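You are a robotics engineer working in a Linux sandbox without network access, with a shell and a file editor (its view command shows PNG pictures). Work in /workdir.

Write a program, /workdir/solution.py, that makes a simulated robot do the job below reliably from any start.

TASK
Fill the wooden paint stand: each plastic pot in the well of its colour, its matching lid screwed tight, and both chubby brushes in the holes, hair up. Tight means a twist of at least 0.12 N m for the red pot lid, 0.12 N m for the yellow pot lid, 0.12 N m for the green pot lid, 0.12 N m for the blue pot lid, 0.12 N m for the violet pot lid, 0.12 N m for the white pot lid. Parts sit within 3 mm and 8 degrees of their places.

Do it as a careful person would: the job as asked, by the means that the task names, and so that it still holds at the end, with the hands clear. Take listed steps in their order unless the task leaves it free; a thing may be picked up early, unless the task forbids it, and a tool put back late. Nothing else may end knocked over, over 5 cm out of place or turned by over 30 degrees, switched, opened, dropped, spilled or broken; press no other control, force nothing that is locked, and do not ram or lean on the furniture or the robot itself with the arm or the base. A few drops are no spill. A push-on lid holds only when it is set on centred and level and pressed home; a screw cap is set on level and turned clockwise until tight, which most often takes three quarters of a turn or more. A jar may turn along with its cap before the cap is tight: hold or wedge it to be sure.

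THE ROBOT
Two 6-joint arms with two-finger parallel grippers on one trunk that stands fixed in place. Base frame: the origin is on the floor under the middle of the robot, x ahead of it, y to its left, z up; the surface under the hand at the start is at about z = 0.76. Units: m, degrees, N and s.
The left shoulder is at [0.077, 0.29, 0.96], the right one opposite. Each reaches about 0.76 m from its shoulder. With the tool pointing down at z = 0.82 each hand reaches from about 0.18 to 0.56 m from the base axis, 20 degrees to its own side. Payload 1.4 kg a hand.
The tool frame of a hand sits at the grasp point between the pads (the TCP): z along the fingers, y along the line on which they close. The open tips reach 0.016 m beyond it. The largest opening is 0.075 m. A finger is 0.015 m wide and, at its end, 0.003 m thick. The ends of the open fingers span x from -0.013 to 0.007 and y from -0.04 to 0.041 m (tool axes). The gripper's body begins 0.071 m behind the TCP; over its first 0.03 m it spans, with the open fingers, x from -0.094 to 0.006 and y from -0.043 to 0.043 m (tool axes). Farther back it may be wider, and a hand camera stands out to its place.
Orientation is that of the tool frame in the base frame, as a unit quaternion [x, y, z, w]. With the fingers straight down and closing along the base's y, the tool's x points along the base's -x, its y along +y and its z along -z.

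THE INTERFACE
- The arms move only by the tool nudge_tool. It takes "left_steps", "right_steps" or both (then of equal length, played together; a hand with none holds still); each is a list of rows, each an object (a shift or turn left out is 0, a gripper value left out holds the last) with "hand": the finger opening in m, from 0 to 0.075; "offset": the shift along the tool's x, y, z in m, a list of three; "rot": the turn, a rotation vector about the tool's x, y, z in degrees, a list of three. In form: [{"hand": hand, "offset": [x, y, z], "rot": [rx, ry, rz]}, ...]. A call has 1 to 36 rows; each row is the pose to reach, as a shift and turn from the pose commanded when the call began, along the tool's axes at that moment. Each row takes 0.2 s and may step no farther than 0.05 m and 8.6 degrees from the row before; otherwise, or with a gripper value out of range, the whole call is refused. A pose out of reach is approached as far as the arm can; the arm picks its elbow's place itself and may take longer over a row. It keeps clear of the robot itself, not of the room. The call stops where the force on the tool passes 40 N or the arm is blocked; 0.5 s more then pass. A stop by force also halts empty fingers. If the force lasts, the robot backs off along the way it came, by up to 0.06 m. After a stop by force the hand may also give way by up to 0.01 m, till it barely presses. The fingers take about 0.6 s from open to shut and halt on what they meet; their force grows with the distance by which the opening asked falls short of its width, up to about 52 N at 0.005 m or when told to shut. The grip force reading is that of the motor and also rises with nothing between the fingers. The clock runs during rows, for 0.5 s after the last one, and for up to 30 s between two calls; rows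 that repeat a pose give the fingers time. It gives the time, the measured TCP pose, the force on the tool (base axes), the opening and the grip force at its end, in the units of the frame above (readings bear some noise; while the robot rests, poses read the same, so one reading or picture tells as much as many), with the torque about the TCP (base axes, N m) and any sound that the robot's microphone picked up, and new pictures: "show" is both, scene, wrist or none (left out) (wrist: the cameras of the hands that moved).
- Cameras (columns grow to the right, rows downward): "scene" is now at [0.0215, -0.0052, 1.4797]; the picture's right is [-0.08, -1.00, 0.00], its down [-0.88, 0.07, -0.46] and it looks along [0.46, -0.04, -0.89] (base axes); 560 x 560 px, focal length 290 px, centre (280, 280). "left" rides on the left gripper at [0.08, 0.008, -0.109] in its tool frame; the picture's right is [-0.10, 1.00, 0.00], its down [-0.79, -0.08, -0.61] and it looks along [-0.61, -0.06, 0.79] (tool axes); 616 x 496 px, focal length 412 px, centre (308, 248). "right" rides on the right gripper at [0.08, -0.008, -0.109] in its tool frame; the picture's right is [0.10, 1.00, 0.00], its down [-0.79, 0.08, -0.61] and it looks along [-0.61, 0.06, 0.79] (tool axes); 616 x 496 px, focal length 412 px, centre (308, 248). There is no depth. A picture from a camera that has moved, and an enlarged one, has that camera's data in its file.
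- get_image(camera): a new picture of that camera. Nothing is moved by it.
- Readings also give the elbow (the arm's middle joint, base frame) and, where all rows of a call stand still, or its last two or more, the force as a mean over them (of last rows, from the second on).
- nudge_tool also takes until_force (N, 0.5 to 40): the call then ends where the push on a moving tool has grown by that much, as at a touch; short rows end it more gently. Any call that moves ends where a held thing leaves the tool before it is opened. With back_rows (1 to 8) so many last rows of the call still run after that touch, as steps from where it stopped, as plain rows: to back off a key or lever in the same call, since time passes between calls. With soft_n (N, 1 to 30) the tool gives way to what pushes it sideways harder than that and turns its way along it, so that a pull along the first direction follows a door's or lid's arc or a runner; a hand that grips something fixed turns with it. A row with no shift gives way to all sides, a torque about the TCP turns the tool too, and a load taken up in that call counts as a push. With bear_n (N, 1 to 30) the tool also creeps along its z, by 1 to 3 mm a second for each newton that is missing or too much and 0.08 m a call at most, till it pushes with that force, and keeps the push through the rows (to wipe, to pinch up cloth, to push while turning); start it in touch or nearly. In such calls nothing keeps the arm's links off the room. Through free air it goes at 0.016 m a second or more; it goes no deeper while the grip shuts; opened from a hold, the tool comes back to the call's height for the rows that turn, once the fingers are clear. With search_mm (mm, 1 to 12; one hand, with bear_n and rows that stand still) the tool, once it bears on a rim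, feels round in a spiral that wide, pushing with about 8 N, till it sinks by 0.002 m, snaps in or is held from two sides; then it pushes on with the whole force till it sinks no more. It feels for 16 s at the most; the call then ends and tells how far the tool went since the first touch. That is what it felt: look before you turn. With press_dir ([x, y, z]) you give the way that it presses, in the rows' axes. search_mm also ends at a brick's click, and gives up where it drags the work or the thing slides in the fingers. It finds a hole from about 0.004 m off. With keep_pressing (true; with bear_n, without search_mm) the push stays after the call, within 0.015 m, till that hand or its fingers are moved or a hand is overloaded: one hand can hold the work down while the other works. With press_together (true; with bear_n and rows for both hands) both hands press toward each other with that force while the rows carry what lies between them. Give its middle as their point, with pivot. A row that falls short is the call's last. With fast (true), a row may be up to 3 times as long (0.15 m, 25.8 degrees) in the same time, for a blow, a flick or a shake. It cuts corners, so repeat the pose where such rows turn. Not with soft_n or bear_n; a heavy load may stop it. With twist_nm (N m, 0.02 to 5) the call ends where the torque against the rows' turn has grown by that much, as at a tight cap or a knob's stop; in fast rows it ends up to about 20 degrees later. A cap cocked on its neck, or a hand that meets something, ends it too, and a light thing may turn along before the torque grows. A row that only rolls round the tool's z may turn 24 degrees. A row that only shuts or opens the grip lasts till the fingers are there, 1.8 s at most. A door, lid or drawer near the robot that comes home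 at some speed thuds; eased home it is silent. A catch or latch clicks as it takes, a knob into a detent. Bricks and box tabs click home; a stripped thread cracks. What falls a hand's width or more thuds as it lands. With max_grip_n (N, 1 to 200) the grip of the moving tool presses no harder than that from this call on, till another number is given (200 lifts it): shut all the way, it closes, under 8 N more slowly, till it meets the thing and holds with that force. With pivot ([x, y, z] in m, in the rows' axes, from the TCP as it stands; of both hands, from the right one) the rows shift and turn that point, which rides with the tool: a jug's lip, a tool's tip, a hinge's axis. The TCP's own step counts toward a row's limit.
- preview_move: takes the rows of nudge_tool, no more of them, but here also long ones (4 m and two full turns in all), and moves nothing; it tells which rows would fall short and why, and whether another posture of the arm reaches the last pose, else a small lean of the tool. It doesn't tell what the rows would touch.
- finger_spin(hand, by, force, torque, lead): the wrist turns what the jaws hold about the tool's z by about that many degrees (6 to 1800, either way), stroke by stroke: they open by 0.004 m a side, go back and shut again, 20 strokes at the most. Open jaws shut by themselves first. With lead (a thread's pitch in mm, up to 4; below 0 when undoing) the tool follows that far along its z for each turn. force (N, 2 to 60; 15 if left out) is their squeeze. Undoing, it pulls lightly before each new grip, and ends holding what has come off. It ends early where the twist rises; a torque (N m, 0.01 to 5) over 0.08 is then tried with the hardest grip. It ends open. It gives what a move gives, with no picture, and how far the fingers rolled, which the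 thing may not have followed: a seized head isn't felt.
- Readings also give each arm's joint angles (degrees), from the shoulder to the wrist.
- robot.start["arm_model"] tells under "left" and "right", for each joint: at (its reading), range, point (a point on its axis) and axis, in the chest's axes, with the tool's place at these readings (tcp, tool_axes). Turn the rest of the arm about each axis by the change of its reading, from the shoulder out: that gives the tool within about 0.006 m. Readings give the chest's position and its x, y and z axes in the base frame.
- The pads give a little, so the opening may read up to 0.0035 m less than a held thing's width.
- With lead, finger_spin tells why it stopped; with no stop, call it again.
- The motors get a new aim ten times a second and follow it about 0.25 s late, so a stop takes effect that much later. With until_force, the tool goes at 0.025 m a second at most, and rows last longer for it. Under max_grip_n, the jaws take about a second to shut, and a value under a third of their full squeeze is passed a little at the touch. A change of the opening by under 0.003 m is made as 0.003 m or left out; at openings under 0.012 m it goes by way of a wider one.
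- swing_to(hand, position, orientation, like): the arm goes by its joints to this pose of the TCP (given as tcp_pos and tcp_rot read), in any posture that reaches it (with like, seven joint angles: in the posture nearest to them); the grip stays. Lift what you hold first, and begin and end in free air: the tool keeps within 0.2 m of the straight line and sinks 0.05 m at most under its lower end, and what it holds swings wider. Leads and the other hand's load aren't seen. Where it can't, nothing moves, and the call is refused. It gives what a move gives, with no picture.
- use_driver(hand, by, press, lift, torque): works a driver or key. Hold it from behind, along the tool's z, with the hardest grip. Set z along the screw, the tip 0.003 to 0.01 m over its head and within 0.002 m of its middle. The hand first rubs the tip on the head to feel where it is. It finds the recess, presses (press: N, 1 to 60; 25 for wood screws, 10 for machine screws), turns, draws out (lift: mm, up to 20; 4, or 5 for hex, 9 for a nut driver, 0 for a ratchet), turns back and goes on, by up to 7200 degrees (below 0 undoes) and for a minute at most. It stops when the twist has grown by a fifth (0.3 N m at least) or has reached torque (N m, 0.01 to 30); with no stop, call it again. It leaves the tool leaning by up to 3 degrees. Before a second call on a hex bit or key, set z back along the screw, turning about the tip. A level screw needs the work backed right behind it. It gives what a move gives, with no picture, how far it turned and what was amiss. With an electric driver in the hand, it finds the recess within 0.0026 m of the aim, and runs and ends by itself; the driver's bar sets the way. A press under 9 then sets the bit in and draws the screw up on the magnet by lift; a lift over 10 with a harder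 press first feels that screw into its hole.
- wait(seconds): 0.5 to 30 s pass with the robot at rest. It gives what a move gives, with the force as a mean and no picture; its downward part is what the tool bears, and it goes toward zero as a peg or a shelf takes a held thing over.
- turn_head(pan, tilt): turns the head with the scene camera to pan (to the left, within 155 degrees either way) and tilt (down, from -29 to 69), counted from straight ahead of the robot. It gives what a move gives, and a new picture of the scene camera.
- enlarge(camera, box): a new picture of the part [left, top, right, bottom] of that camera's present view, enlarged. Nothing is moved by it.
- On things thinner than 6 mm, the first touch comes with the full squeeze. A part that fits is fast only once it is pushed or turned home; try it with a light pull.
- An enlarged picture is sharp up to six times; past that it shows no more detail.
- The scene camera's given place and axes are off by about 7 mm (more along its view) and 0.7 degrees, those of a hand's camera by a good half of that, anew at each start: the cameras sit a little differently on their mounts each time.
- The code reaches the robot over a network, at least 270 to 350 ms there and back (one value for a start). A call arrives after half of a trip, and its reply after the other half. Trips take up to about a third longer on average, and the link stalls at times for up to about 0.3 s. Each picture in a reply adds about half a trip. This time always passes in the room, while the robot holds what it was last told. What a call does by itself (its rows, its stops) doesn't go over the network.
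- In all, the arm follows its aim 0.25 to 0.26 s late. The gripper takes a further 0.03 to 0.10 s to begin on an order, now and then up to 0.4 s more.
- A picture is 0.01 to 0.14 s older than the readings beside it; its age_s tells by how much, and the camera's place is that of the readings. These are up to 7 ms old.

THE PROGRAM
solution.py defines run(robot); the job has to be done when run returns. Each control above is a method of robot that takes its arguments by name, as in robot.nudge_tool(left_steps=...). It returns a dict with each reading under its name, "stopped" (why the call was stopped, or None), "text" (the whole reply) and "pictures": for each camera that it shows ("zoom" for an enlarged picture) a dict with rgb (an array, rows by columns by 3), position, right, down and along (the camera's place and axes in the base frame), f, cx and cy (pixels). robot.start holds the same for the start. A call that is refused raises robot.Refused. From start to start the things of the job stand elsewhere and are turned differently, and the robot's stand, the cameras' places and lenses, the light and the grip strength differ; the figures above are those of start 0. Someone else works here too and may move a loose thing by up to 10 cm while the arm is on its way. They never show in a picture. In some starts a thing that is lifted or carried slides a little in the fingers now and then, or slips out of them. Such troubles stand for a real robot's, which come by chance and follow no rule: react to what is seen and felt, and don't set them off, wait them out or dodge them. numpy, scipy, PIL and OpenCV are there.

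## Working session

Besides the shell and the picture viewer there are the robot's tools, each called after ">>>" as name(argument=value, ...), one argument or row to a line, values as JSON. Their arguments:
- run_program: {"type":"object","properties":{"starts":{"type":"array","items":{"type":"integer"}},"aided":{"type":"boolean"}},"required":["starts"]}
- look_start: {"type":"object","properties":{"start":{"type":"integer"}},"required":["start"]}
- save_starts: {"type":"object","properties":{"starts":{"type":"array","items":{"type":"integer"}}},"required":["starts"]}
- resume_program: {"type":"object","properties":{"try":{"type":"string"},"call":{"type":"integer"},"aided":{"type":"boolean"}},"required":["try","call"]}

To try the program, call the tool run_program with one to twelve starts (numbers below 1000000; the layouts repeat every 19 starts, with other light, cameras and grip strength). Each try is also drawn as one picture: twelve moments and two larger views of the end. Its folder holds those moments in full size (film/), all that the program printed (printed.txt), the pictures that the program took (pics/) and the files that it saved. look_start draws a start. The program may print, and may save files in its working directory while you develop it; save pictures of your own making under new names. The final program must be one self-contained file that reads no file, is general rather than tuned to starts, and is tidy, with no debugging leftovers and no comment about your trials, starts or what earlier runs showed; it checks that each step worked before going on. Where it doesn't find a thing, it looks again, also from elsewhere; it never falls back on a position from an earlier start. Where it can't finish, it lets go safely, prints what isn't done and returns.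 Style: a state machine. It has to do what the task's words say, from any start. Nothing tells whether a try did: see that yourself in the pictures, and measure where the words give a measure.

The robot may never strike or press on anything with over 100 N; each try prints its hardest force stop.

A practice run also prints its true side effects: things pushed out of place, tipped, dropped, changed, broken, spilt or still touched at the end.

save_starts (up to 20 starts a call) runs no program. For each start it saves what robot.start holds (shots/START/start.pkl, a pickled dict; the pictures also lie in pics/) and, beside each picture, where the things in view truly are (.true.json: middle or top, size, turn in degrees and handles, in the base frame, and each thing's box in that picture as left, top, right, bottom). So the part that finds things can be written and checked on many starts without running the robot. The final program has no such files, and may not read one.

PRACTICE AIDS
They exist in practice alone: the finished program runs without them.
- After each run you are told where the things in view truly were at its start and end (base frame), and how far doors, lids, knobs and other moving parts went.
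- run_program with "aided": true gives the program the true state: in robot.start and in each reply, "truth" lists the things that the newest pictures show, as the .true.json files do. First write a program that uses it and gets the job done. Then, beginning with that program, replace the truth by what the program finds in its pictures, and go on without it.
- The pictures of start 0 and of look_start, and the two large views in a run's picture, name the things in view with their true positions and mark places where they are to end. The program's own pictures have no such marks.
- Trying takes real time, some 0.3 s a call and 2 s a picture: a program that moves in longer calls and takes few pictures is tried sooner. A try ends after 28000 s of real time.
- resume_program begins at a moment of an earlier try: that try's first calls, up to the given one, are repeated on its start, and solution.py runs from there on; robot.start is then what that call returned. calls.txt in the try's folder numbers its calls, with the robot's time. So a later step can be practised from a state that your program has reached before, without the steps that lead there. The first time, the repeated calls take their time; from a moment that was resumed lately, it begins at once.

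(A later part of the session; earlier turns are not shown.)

View /workdir/v/a.png

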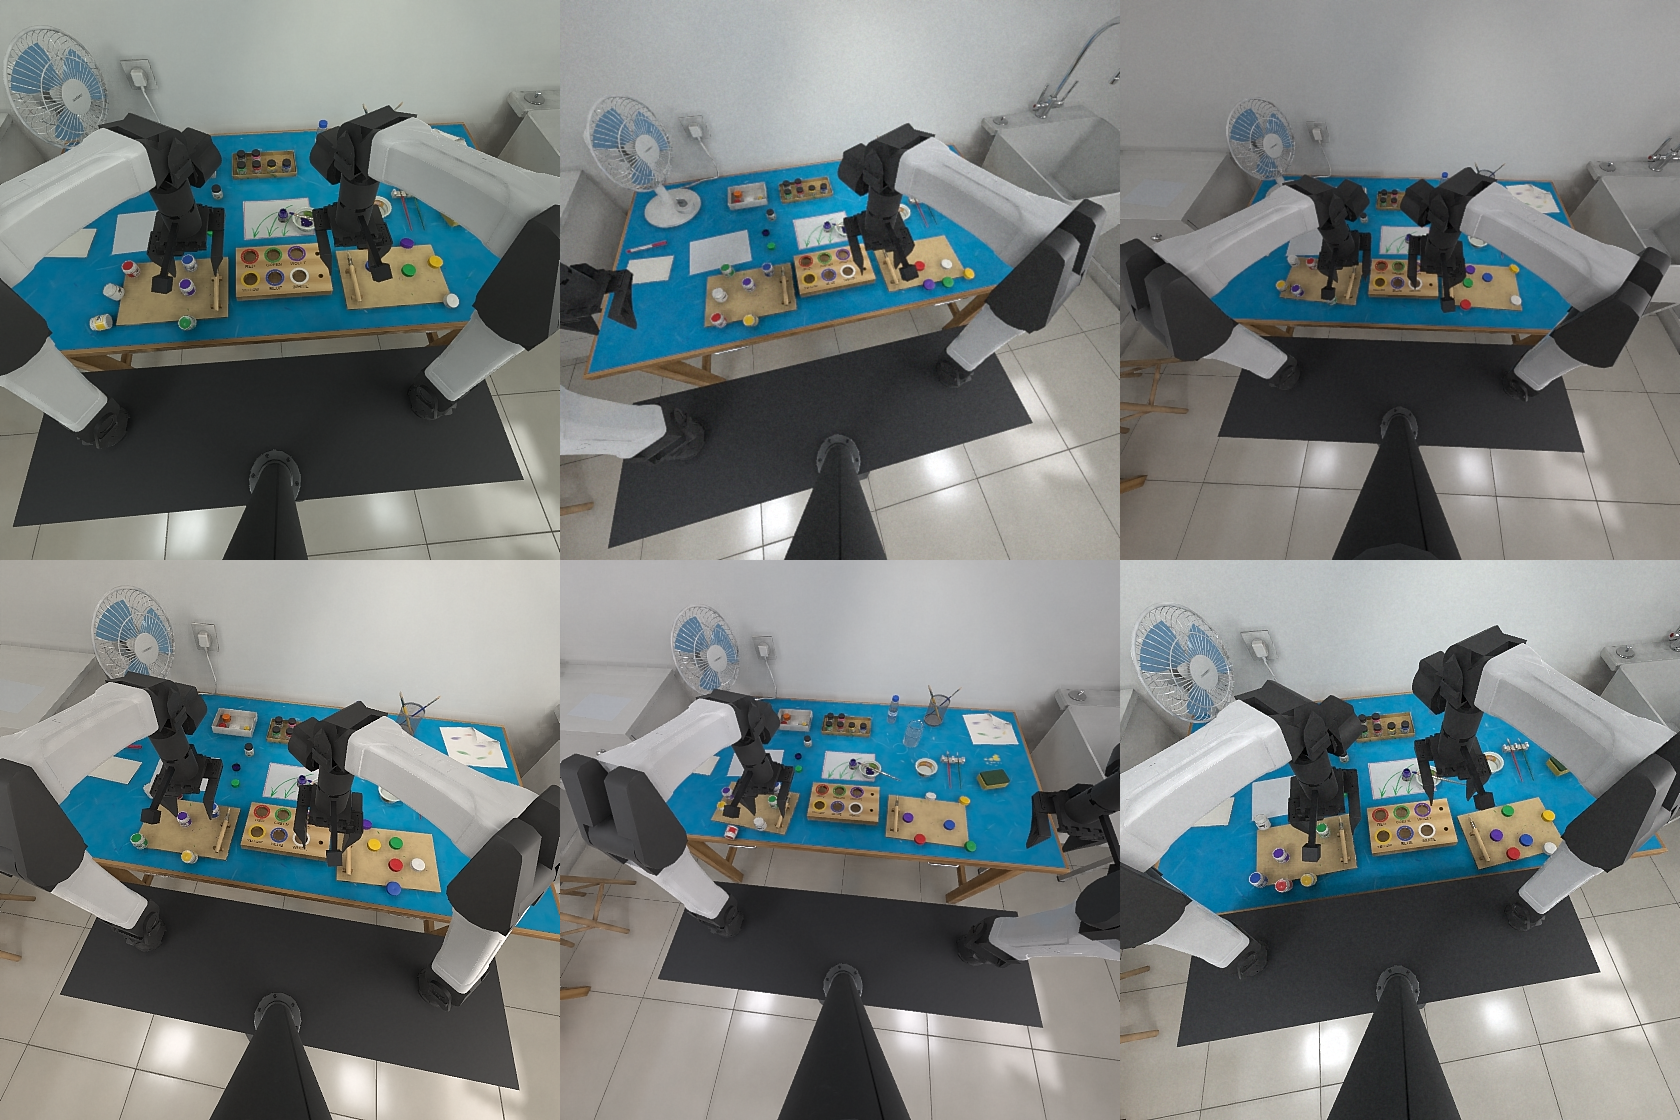

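View /workdir/v/c.png

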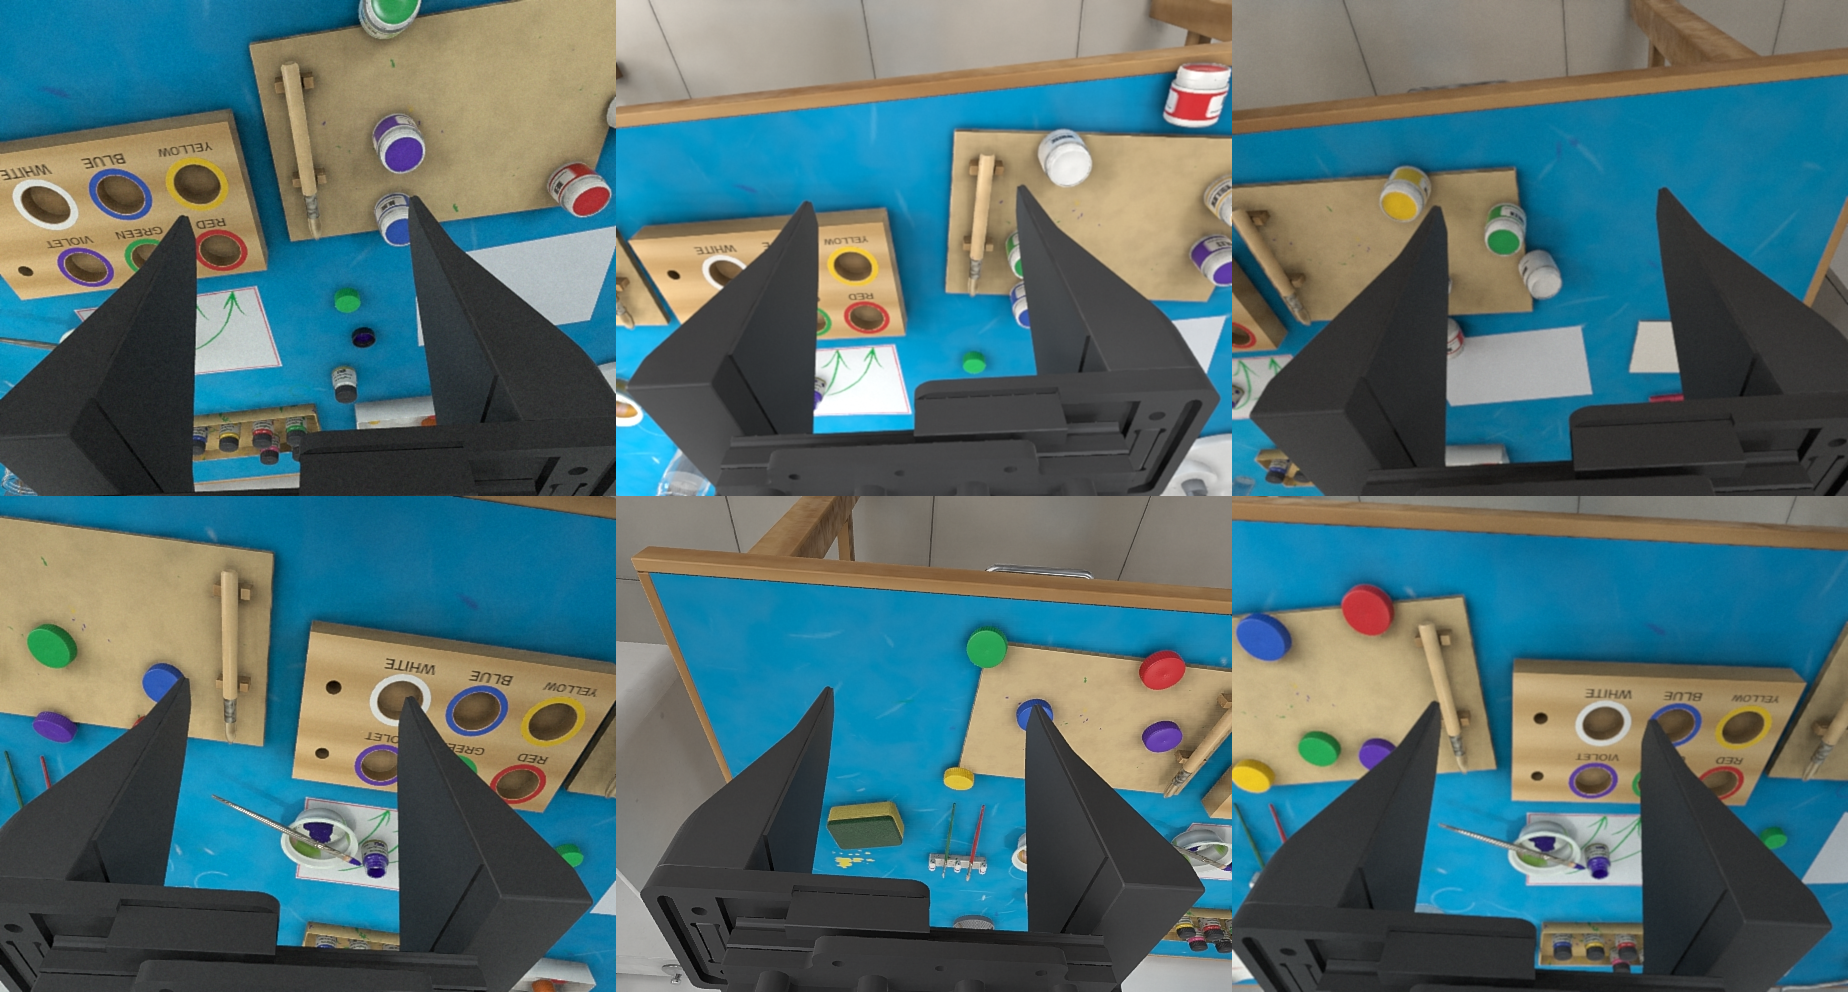

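```bash
cd /workdir; cat > solution.py <<'EOF'
import numpy as np, pickle, time, os, sys
from scipy.spatial.transform import Rotation as Rot
def run(robot):
    print(os.getcwd(), sys.version, [a for a in dir(robot) if not a.startswith('_')])
    log=[]
    def rec(tag,r):
        log.append((tag,r)); print('--',tag); print(r['text']); 
        if 'truth' in r: print(r['truth'])
        return r
    t=time.time()
    rec('swingL',robot.swing_to(hand='left',position=[0.25,0.52,1.0],orientation=[0,1,0,0]))
    print(time.time()-t); t=time.time()
    rec('swingR',robot.swing_to(hand='right',position=[0.25,-0.52,1.0],orientation=[0,1,0,0]))
    print(time.time()-t); t=time.time()
    rec('head',robot.turn_head(pan=0,tilt=60))
    print(time.time()-t); t=time.time()
    rec('z1',robot.enlarge(camera='scene',box=[240,225,350,335]))
    print(time.time()-t); t=time.time()
    rec('z2',robot.enlarge(camera='scene',box=[90,220,240,370]))
    rec('z3',robot.enlarge(camera='scene',box=[340,220,490,370]))
    rec('swingL',robot.swing_to(hand='left',position=[0.41,-0.03,0.86],orientation=[0,1,0,0]))
    rec('img',robot.get_image(camera='left'))
    rec('z',robot.enlarge(camera='left',box=[150,100,450,340]))
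    rec('nudge',robot.nudge_tool(left_steps=[{'offset':[0,0,-0.02],'hand':0.0},{'offset':[0,0,-0.04]},{'offset':[0,0,-0.04]},{'offset':[0,0,-0.04]}],show='both'))
    rec('swingL',robot.swing_to(hand='left',position=[0.32,0.38,0.86],orientation=[0,1,0,0]))
    rec('nudge',robot.nudge_tool(left_steps=[{'hand':0.075}],show='wrist'))
    rec('swingR',robot.swing_to(hand='right',position=[0.42,-0.25,0.84],orientation=[0,1,0,0]))
    rec('img',robot.get_image(camera='right'))
    pickle.dump(log,open('log.pkl','wb'))
EOF
```

```text
(no output)
```

>>> run_program(
  starts=[0],
  aided=true,
)

```text
start 0: the program ran to its end; ended at 18 s after 14 calls; force stops 0; side effects: none; picture: runs/003_start0/film.png
truly, at the start (base frame, m): red paint pot middle [0.444, 0.357, 0.787], turned 78.0 degrees; yellow paint pot middle [0.299, 0.411, 0.778], turned -172.0 degrees; green paint pot middle [0.281, 0.196, 0.783], turned -61.0 degrees; blue paint pot middle [0.451, 0.202, 0.787], turned 30.0 degrees; violet paint pot middle [0.378, 0.202, 0.787], turned 129.0 degrees; white paint pot middle [0.381, 0.393, 0.783], turned 105.0 degrees; chubby paintbrush middle [0.386, 0.127, 0.784], turned -90.0 degrees; chubby paintbrush middle [0.383, -0.238, 0.784], turned -89.0 degrees; red pot lid middle [0.472, -0.318, 0.774], turned -3.0 degrees; yellow pot lid middle [0.413, -0.477, 0.774], turned -79.0 degrees; green pot lid middle [0.392, -0.396, 0.774], turned -107.0 degrees; blue pot lid middle [0.414, -0.3, 0.774], turned -133.0 degrees; violet pot lid middle [0.482, -0.417, 0.772], turned 2.0 degrees; white pot lid middle [0.295, -0.483, 0.771], turned 77.0 degrees; paint pot board middle [0.385, 0.24, 0.771], turned -90.0 degrees; paint stand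 middle [0.415, -0.05, 0.774], turned -90.0 degrees
truly, at the end (base frame, m): red paint pot middle [0.444, 0.357, 0.787], turned 78.0 degrees; yellow paint pot middle [0.299, 0.411, 0.778], turned -172.0 degrees; green paint pot middle [0.281, 0.196, 0.783], turned -61.0 degrees; blue paint pot middle [0.451, 0.202, 0.787], turned 30.0 degrees; violet paint pot middle [0.378, 0.202, 0.787], turned 129.0 degrees; white paint pot middle [0.381, 0.393, 0.783], turned 105.0 degrees; chubby paintbrush middle [0.386, 0.127, 0.784], turned -90.0 degrees; chubby paintbrush middle [0.383, -0.238, 0.784], turned -89.0 degrees; red pot lid middle [0.472, -0.318, 0.774], turned -3.0 degrees; yellow pot lid middle [0.413, -0.477, 0.774], turned -79.0 degrees; green pot lid middle [0.392, -0.396, 0.774], turned -107.0 degrees; blue pot lid middle [0.414, -0.3, 0.774], turned -133.0 degrees; violet pot lid middle [0.482, -0.417, 0.772], turned 2.0 degrees; lid board middle [0.384, -0.349, 0.771], turned -89.0 degrees; wide flat paintbrush middle [0.563, -0.169, 0.794], turned 64.0 degrees; paint pot board middle [0.385, 0.24, 0.771], turned -90.0 degrees
intbrush', 'centre': [0.563, -0.169, 0.794], 'size': [0.187, 0.009, 0.008], 'yaw': 64.0, 'tilt': 1, 'foot_top_z': [0.788, 0.8]}]
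-- img
taken
[{'name': 'red paint pot', 'centre': [0.444, 0.357, 0.787], 'size': [0.036, 0.036, 0.038], 'yaw': 78.0, 'tilt': 0, 'foot_top_z': [0.768, 0.806]}, {'name': 'yellow paint pot', 'centre': [0.299, 0.411, 0.778], 'size': [0.036, 0.036, 0.038], 'yaw': -172.0, 'tilt': 90, 'foot_top_z': [0.753, 0.803]}, {'name': 'green paint pot', 'centre': [0.281, 0.196, 0.783], 'size': [0.036, 0.036, 0.038], 'yaw': -61.0, 'tilt': 20, 'foot_top_z': [0.757, 0.809]}, {'name': 'blue paint pot', 'centre': [0.451, 0.202, 0.787], 'size': [0.036, 0.036, 0.038], 'yaw': 30.0, 'tilt': 0, 'foot_top_z': [0.768, 0.806]}, {'name': 'violet paint pot', 'centre': [0.378, 0.202, 0.787], 'size': [0.036, 0.036, 0.038], 'yaw': 129.0, 'tilt': 0, 'foot_top_z': [0.768, 0.806]}, {'name': 'white paint pot', 'centre': [0.381, 0.393, 0.783], 'size': [0.036, 0.036, 0.038], 'yaw': 105.0, 'tilt': 20, 'foot_top_z': [0.758, 0.809]}, {'name': 'chubby paintbrush', 'centre': [0.386, 0.127, 0.784], 'size': [0.012, 0.012, 0.156], 'yaw': -90.0, 'tilt': 90, 'foot_top_z': [0.777, 0.791]}, {'name': 'chubby paintbrush', 'centre': [0.383, -0.238, 0.784], 'size': [0.012, 0.012, 0.156], 'yaw': -89.0, 'tilt': 90, 'foot_top_z': [0.777, 0.791]}, {'name': 'red pot lid', 'centre': [0.472, -0.318, 0.774], 'size': [0.037, 0.037, 0.012], 'yaw': -3.0, 'tilt': 0, 'foot_top_z': [0.768, 0.78]}, {'name': 'yellow pot lid', 'centre': [0.413, -0.477, 0.774], 'size': [0.037, 0.037, 0.012], 'yaw': -79.0, 'tilt': 0, 'foot_top_z': [0.768, 0.78]}, {'name': 'green pot lid', 'centre': [0.392, -0.396, 0.774], 'size': [0.037, 0.037, 0.012], 'yaw': -107.0, 'tilt': 0, 'foot_top_z': [0.768, 0.78]}, {'name': 'blue pot lid', 'centre': [0.414, -0.3, 0.774], 'size': [0.037, 0.037, 0.012], 'yaw': -133.0, 'tilt': 0, 'foot_top_z': [0.768, 0.78]}, {'name': 'violet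 pot lid', 'centre': [0.482, -0.417, 0.772], 'size': [0.037, 0.037, 0.012], 'yaw': 2.0, 'tilt': 19, 'foot_top_z': [0.76, 0.784]}, {'name': 'white pot lid', 'centre': [0.295, -0.483, 0.771], 'size': [0.037, 0.037, 0.012], 'yaw': 77.0, 'tilt': 18, 'foot_top_z': [0.757, 0.785]}, {'name': 'lid board', 'centre': [0.384, -0.349, 0.771], 'size': [0.28, 0.18, 0.022], 'yaw': -89.0, 'tilt': 0, 'foot_top_z': [0.76, 0.782]}, {'name': 'wide flat paintbrush', 'centre': [0.563, -0.169, 0.794], 'size': [0.187, 0.009, 0.008], 'yaw': 64.0, 'tilt': 1, 'foot_top_z': [0.788, 0.8]}]
```

```bash
cd /workdir; ls -R runs/003_start0 | head -60; cat runs/003_start0/calls.txt; grep -v "^\[{" runs/003_start0/printed.txt | head -220
```

```text
runs/003_start0:
calls.txt
film
film.png
log.pkl
pics
printed.txt
solution.py

runs/003_start0/film:
00_0s.png
01_0s.png
02_5s.png
03_5s.png
04_5s.png
05_11s.png
06_11s.png
07_17s.png
08_17s.png
09_17s.png
10_18s.png
11_18s.png

runs/003_start0/pics:
000_left.json
000_left.png
000_right.json
000_right.png
000_scene.json
000_scene.png
003_scene.json
003_scene.png
004_zoom.json
004_zoom.png
005_zoom.json
005_zoom.png
006_zoom.json
006_zoom.png
008_left.json
008_left.png
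009_zoom.json
009_zoom.png
010_left.json
010_left.png
010_scene.json
010_scene.png
012_left.json
012_left.png
015_right.json
015_right.png
1 1.8 s swing_to
2 3.6 s swing_to
3 5.0 s turn_head
4 5.6 s enlarge
5 6.1 s enlarge
6 6.6 s enlarge
7 8.8 s swing_to
8 9.1 s get_image
9 9.7 s enlarge
10 11.5 s nudge_tool
11 13.9 s swing_to
12 15.6 s nudge_tool
13 17.4 s swing_to
14 17.8 s get_image
/workdir/runs/003_start0 3.13.15 (main, Aug  5 2026, 12:25:43) [GCC 15.3.0] ['Refused', 'start']
-- swingL
time: 1.8
left_tcp_pos: [0.2514, 0.5236, 0.9988]
left_tcp_rot: [0.001, 1.0, 0.004, -0.002]
left_force: [1.8, 0.5, 0.2]
left_moment: [0.0, 0.0, 0.02]
left_grip_width: 0.0749
left_gripper_force: 0.0
left_joint angles: [-43.3, 11.4, 0.0, 87.7, 80.6, 90.5, -43.4]
left_elbow: [0.1131, 0.3501, 1.2189]
right_tcp_pos: [0.2935, -0.1609, 0.9856]
right_tcp_rot: [0.001, 1.0, 0.004, 0.001]
right_force: [0.4, 0.2, -0.8]
right_moment: [0.01, 0.01, -0.01]
right_grip_width: 0.0749
right_gripper_force: 0.1
right_joint angles: [26.4, 8.1, 0.0, 94.5, 77.1, 89.7, 26.6]
right_elbow: [0.111, -0.2738, 1.2211]
chest position: [-0.0001, 0.0002, 0.9599]
chest axes: [[1.0, 0.0001, 0.0], [-0.0001, 1.0, 0.0], [0.0, 0.0, 1.0]]
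head pan, tilt: [-4.4, 62.3]
0.5741229057312012
-- swingR
time: 3.6
left_tcp_pos: [0.2512, 0.5223, 0.9987]
left_tcp_rot: [0.001, 1.0, 0.003, -0.003]
left_force: [0.9, 0.1, 0.8]
left_moment: [0.06, 0.0, 0.0]
left_grip_width: 0.0749
left_gripper_force: 0.1
left_joint angles: [-43.2, 11.4, 0.0, 87.7, 80.8, 90.4, -43.3]
left_elbow: [0.1129, 0.3488, 1.219]
right_tcp_pos: [0.2494, -0.5212, 0.9993]
right_tcp_rot: [0.002, 1.0, -0.003, -0.004]
right_force: [-0.4, -1.2, -0.4]
right_moment: [-0.04, -0.01, -0.01]
right_grip_width: 0.0749
right_gripper_force: 0.1
right_joint angles: [-43.1, 11.0, 0.0, 88.1, 80.9, 90.7, -43.0]
right_elbow: [0.111, -0.348, 1.219]
chest position: [-0.0001, 0.0001, 0.9599]
chest axes: [[1.0, -0.0001, 0.0], [0.0001, 1.0, 0.0], [0.0, 0.0, 1.0]]
head pan, tilt: [-4.4, 62.3]
0.5481693744659424
-- head
time: 5.0
left_tcp_pos: [0.2511, 0.5224, 0.9987]
left_tcp_rot: [0.001, 1.0, 0.003, -0.003]
left_force: [0.7, -0.3, 0.4]
left_moment: [0.05, -0.03, 0.0]
left_grip_width: 0.0749
left_gripper_force: 0.0
left_joint angles: [-43.2, 11.4, 0.0, 87.7, 80.8, 90.4, -43.3]
left_elbow: [0.1129, 0.35, 1.219]
right_tcp_pos: [0.2495, -0.5211, 0.9993]
right_tcp_rot: [0.002, 1.0, -0.003, -0.004]
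right_force: [-0.4, 0.0, -0.6]
right_moment: [-0.04, -0.04, -0.01]
right_grip_width: 0.0749
right_gripper_force: 0.0
right_joint angles: [-43.1, 11.0, 0.0, 88.1, 80.9, 90.6, -42.9]
right_elbow: [0.111, -0.348, 1.219]
chest position: [-0.0001, 0.0001, 0.9599]
chest axes: [[1.0, 0.0, 0.0], [0.0, 1.0, 0.0], [0.0, 0.0, 1.0]]
head pan, tilt: [0.0, 60.1]
0.7991988658905029
-- z1
5.09 times; it has an f, cx and cy of its own
0.5549728870391846
-- z2
3.73 times; it has an f, cx and cy of its own
-- z3
3.73 times; it has an f, cx and cy of its own
-- swingL
time: 8.8
left_tcp_pos: [0.4088, -0.0359, 0.8602]
left_tcp_rot: [0.006, 1.0, -0.008, 0.003]
left_force: [3.3, -3.2, 0.0]
left_moment: [-0.02, 0.03, -0.05]
left_grip_width: 0.0749
left_gripper_force: 0.1
left_joint angles: [40.4, 67.6, 0.0, 27.0, 84.5, 89.5, 39.7]
left_elbow: [0.2609, 0.129, 1.061]
right_tcp_pos: [0.2495, -0.5212, 0.9994]
right_tcp_rot: [0.002, 1.0, -0.003, -0.004]
right_force: [0.7, 0.2, -0.1]
right_moment: [-0.03, 0.0, 0.01]
right_grip_width: 0.0749
right_gripper_force: 0.1
right_joint angles: [-43.2, 11.0, 0.0, 88.1, 80.9, 90.5, -42.9]
right_elbow: [0.111, -0.348, 1.219]
chest position: [-0.0001, -0.0, 0.9599]
chest axes: [[1.0, -0.0002, 0.0], [0.0002, 1.0, 0.0], [0.0, 0.0, 1.0]]
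head pan, tilt: [0.0, 60.1]
-- img
taken
-- z
2.05 times; it has an f, cx and cy of its own
-- nudge
time: 11.5
left_tcp_pos: [0.4097, -0.0308, 0.8723]
left_tcp_rot: [0.001, 1.0, -0.003, 0.005]
left_force: [-0.6, 0.6, 0.1]
left_moment: [-0.01, 0.0, -0.01]
left_grip_width: 0.0
left_gripper_force: 39.6
left_joint angles: [40.1, 68.0, 0.0, 23.3, 87.9, 90.1, 39.9]
left_elbow: [0.263, 0.13, 1.059]
left hand out of reach, approached as far as the arm can: row 1 (row 1: joint 4 at its end (1 is at the shoulder); short by 0.01 m and 0.0 degrees)
right_tcp_pos: [0.2496, -0.5211, 0.9994]
right_tcp_rot: [0.002, 1.0, -0.003, -0.004]
right_force: [0.1, -0.2, -0.5]
right_moment: [-0.04, -0.01, 0.0]
right_grip_width: 0.0749
right_gripper_force: 0.0
right_joint angles: [-43.2, 11.0, 0.0, 88.1, 80.9, 90.5, -42.9]
right_elbow: [0.111, -0.348, 1.219]
left joints allow a turn about the tool's z of: [0.0, -70.0]
chest position: [-0.0001, 0.0001, 0.9599]
chest axes: [[1.0, 0.0, 0.0], [0.0, 1.0, 0.0], [0.0, 0.0, 1.0]]
head pan, tilt: [0.0, 60.1]
-- swingL
time: 13.9
left_tcp_pos: [0.3204, 0.3822, 0.8598]
left_tcp_rot: [-0.001, 1.0, 0.005, -0.001]
left_force: [2.5, 0.0, -0.2]
left_moment: [0.01, -0.01, 0.04]
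left_grip_width: 0.0
left_gripper_force: 40.1
left_joint angles: [-14.8, 15.5, 0.0, 115.3, 49.2, 90.6, -14.8]
left_elbow: [0.1468, 0.3229, 1.214]
right_tcp_pos: [0.2494, -0.5213, 0.9994]
right_tcp_rot: [0.002, 1.0, -0.003, -0.004]
right_force: [-0.1, 0.5, 0.1]
right_moment: [-0.04, -0.04, 0.0]
right_grip_width: 0.0749
right_gripper_force: 0.1
right_joint angles: [-43.2, 11.0, 0.0, 88.1, 80.9, 90.5, -42.9]
right_elbow: [0.111, -0.348, 1.219]
chest position: [-0.0001, 0.0001, 0.9599]
chest axes: [[1.0, 0.0001, 0.0], [-0.0001, 1.0, 0.0], [0.0, 0.0, 1.0]]
head pan, tilt: [0.0, 60.0]
-- nudge
time: 15.6
left_tcp_pos: [0.3203, 0.3804, 0.8598]
left_tcp_rot: [0.0, 1.0, 0.002, -0.001]
left_force: [-0.6, -0.6, 0.8]
left_mean force: [-0.16, -0.13, -0.06]
left_moment: [-0.01, 0.01, -0.03]
left_grip_width: 0.0749
left_gripper_force: 0.0
left_joint angles: [-14.7, 15.4, 0.0, 115.4, 49.2, 90.2, -14.7]
left_elbow: [0.147, 0.323, 1.215]
right_tcp_pos: [0.2497, -0.5211, 0.9995]
right_tcp_rot: [0.002, 1.0, -0.003, -0.004]
right_force: [0.1, 0.3, 0.2]
right_mean force: [-0.2, 0.31, -0.1]
right_moment: [-0.03, -0.01, 0.01]
right_grip_width: 0.0749
right_gripper_force: 0.1
right_joint angles: [-43.2, 11.0, 0.0, 88.1, 80.9, 90.5, -42.9]
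right_elbow: [0.111, -0.348, 1.219]
left joints allow a turn about the tool's z of: [100.0, -140.0]
chest position: [-0.0001, 0.0001, 0.9599]
chest axes: [[1.0, 0.0, 0.0], [0.0, 1.0, 0.0], [0.0, 0.0, 1.0]]
head pan, tilt: [0.0, 60.1]
-- swingR
time: 17.4
left_tcp_pos: [0.3203, 0.3805, 0.8599]
left_tcp_rot: [0.0, 1.0, 0.002, -0.001]
left_force: [-0.3, 0.0, -0.3]
left_moment: [0.02, 0.02, -0.03]
left_grip_width: 0.0749
left_gripper_force: 0.0
left_joint angles: [-14.7, 15.4, 0.0, 115.4, 49.3, 90.2, -14.7]
left_elbow: [0.147, 0.323, 1.215]
right_tcp_pos: [0.4179, -0.2461, 0.84]
right_tcp_rot: [-0.004, 1.0, 0.005, 0.0]
right_force: [-1.4, -0.3, 0.7]
right_moment: [0.04, 0.0, 0.0]
right_grip_width: 0.0749
right_gripper_force: 0.1
right_joint angles: [7.4, 35.1, 0.0, 91.0, 53.8, 89.4, 7.1]
right_elbow: [0.2299, -0.278, 1.1762]
chest position: [-0.0001, 0.0002, 0.9599]
chest axes: [[1.0, 0.0001, 0.0], [-0.0001, 1.0, 0.0], [0.0, 0.0, 1.0]]
head pan, tilt: [0.0, 60.0]
-- img
taken
```

View /workdir/runs/003_start0/film.png

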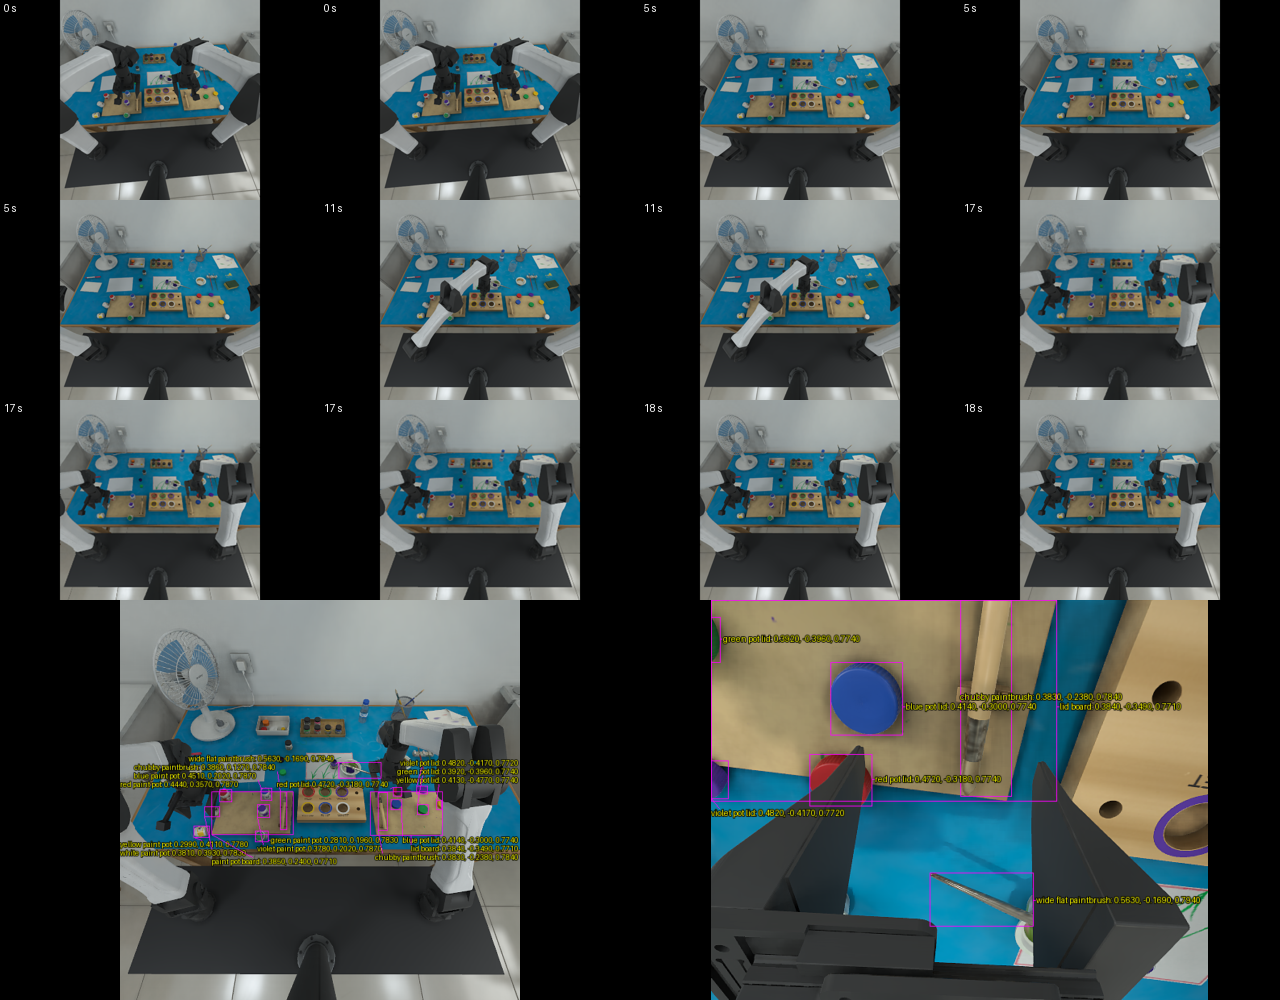

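```bash
cd /workdir; python3 -c "
import cv2,numpy as np
p='runs/003_start0/pics/'
a=[cv2.imread(p+n+'.png') for n in ['004_zoom','005_zoom','006_zoom']]
print([x.shape for x in a])
cv2.imwrite('v/a.png',np.hstack(a))
a=[cv2.imread(p+n+'.png') for n in ['008_left','009_zoom','010_left','012_left']]
print([x.shape for x in a])
a=[cv2.resize(x,(616,496)) for x in a]
cv2.imwrite('v/b.png',np.vstack([np.hstack(a[:2]),np.hstack(a[2:])]))
"; cat runs/003_start0/pics/004_zoom.json
```

```text
[(560, 560, 3), (560, 560, 3), (560, 560, 3)]
[(496, 616, 3), (496, 616, 3), (496, 616, 3), (496, 616, 3)]
{"position": [0.0246, -0.0, 1.4824], "right": [-0.0006, -1.0, 0.0], "down": [-0.8665, 0.0005, -0.4992], "along": [0.4992, -0.0003, -0.8665], "f": 1475.4, "cx": 203.6, "cy": 280.0, "age_s": 0.047}
```

View /workdir/v/a.png

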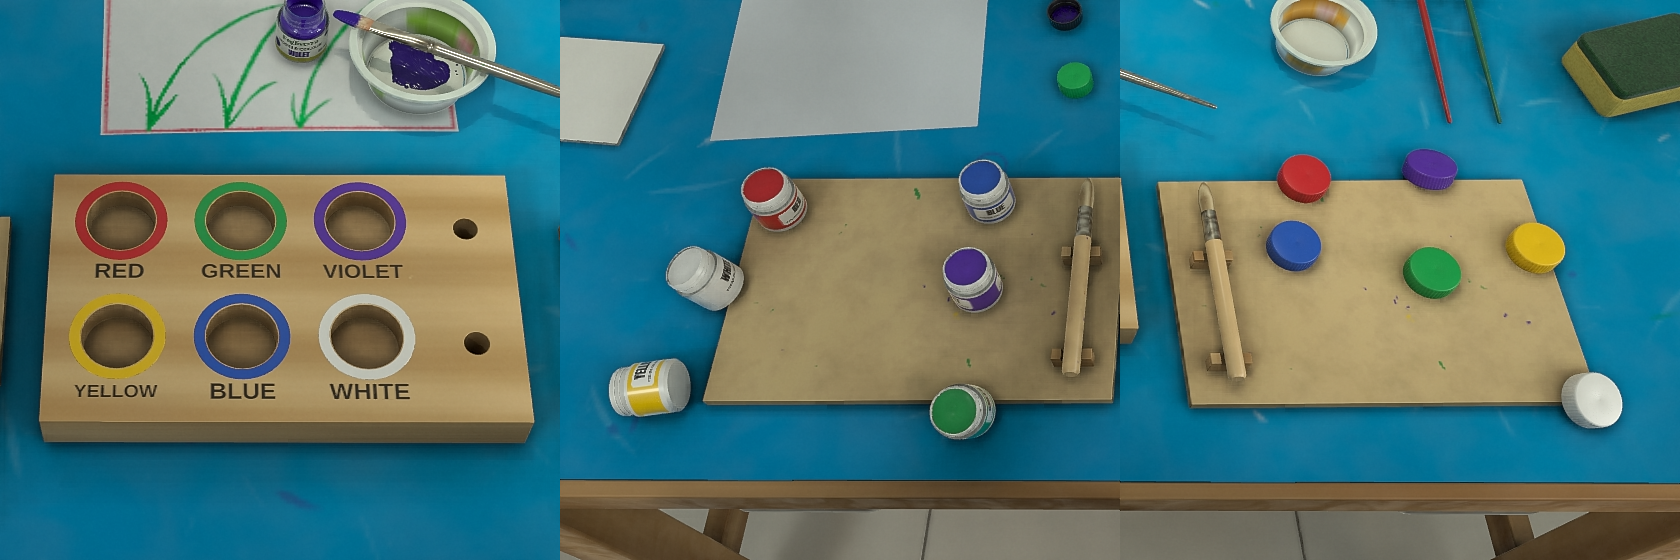

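View /workdir/v/b.png

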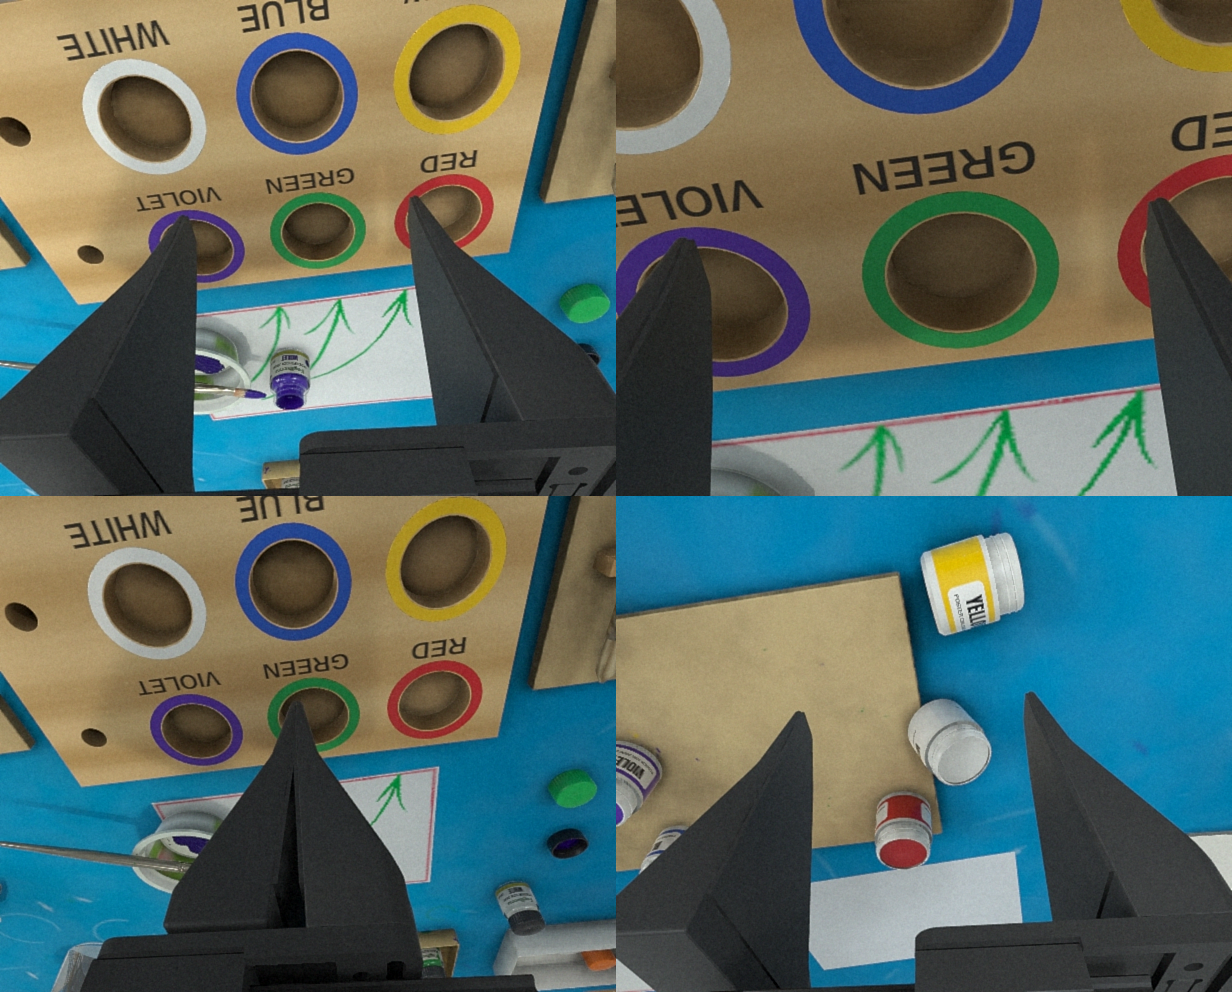

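```bash
cd /workdir; cat > m1.py <<'EOF'
import cv2,numpy as np,json
p='runs/003_start0/pics/004_zoom'
im=cv2.imread(p+'.png'); c=json.load(open(p+'.json'))
R=np.array([c['right'],c['down'],c['along']]).T; P=np.array(c['position'])
def bp(u,v,z):
    d=R@np.array([(u-c['cx'])/c['f'],(v-c['cy'])/c['f'],1]); return P+d*(z-P[2])/d[2]
for uv in [(55,175),(505,176),(534,422),(40,421)]: print(bp(*uv,0.788))
for uv in [(122,220),(241,220),(360,220),(117,336),(242,336),(367,336),(465,229),(477,343)]: print(bp(*uv,0.788))
# rectified
src=np.float32([(55,175),(505,176),(534,422),(40,421)]); dst=np.float32([(0,0),(250,0),(250,150),(0,150)])*6+60
H=cv2.getPerspectiveTransform(src,dst)
cv2.imwrite('v/a.png',cv2.warpPerspective(im,H,(1620,1100),flags=cv2.INTER_CUBIC))
import pickle
d=pickle.load(open('shots/0/start.pkl','rb'))
m=d['arm_model']['left']
for k in m: print(k,m[k])
EOF
python3 m1.py
```

```text
[0.49333649 0.08388459 0.788     ]
[ 0.49250228 -0.17091942  0.788     ]
[ 0.34021112 -0.1702248   0.788     ]
[0.34092661 0.08403296 0.788     ]
[0.46319269 0.04512268 0.788     ]
[ 0.46315298 -0.02106458  0.788     ]
[ 0.46311326 -0.08725183  0.788     ]
[0.39032581 0.0458111  0.788     ]
[ 0.39028594 -0.02063158  0.788     ]
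[ 0.39024608 -0.08707425  0.788     ]
[ 0.45718403 -0.14512759  0.788     ]
[ 0.38602018 -0.14515368  0.788     ]
at [30.42, 14.58, 0.0, 86.73, 78.6, 89.83, 30.31]
range [[-148.0, 173.0], [-88.0, 118.0], [0.0, 0.0], [2.0, 175.0], [-88.0, 88.0], [2.0, 178.0], [-118.0, 118.0]]
point [[0.06, 0.3, -0.0409], [0.0772, 0.2899, 0.0], [0.0772, 0.2899, 0.0], [0.1345, 0.2562, 0.2555], [0.3518, 0.1286, 0.2663], [0.386, 0.1086, 0.1924], [0.3519, 0.1285, 0.157]]
axis [[0.0, 0.0, -1.0], [0.5063, 0.8623, 0.0], [0.0, 0.0, 0.0], [0.5063, 0.8623, 0.0], [0.5063, 0.8623, 0.0], [0.8623, -0.5063, 0.0016], [0.0001, 0.0033, 1.0]]
slides [False, False, False, False, False, False, False]
tcp [0.3079, 0.1281, 0.026]
tool_axes [[-1.0, 0.0019, 0.0001], [0.0019, 1.0, -0.0033], [-0.0001, -0.0033, -1.0]]
```

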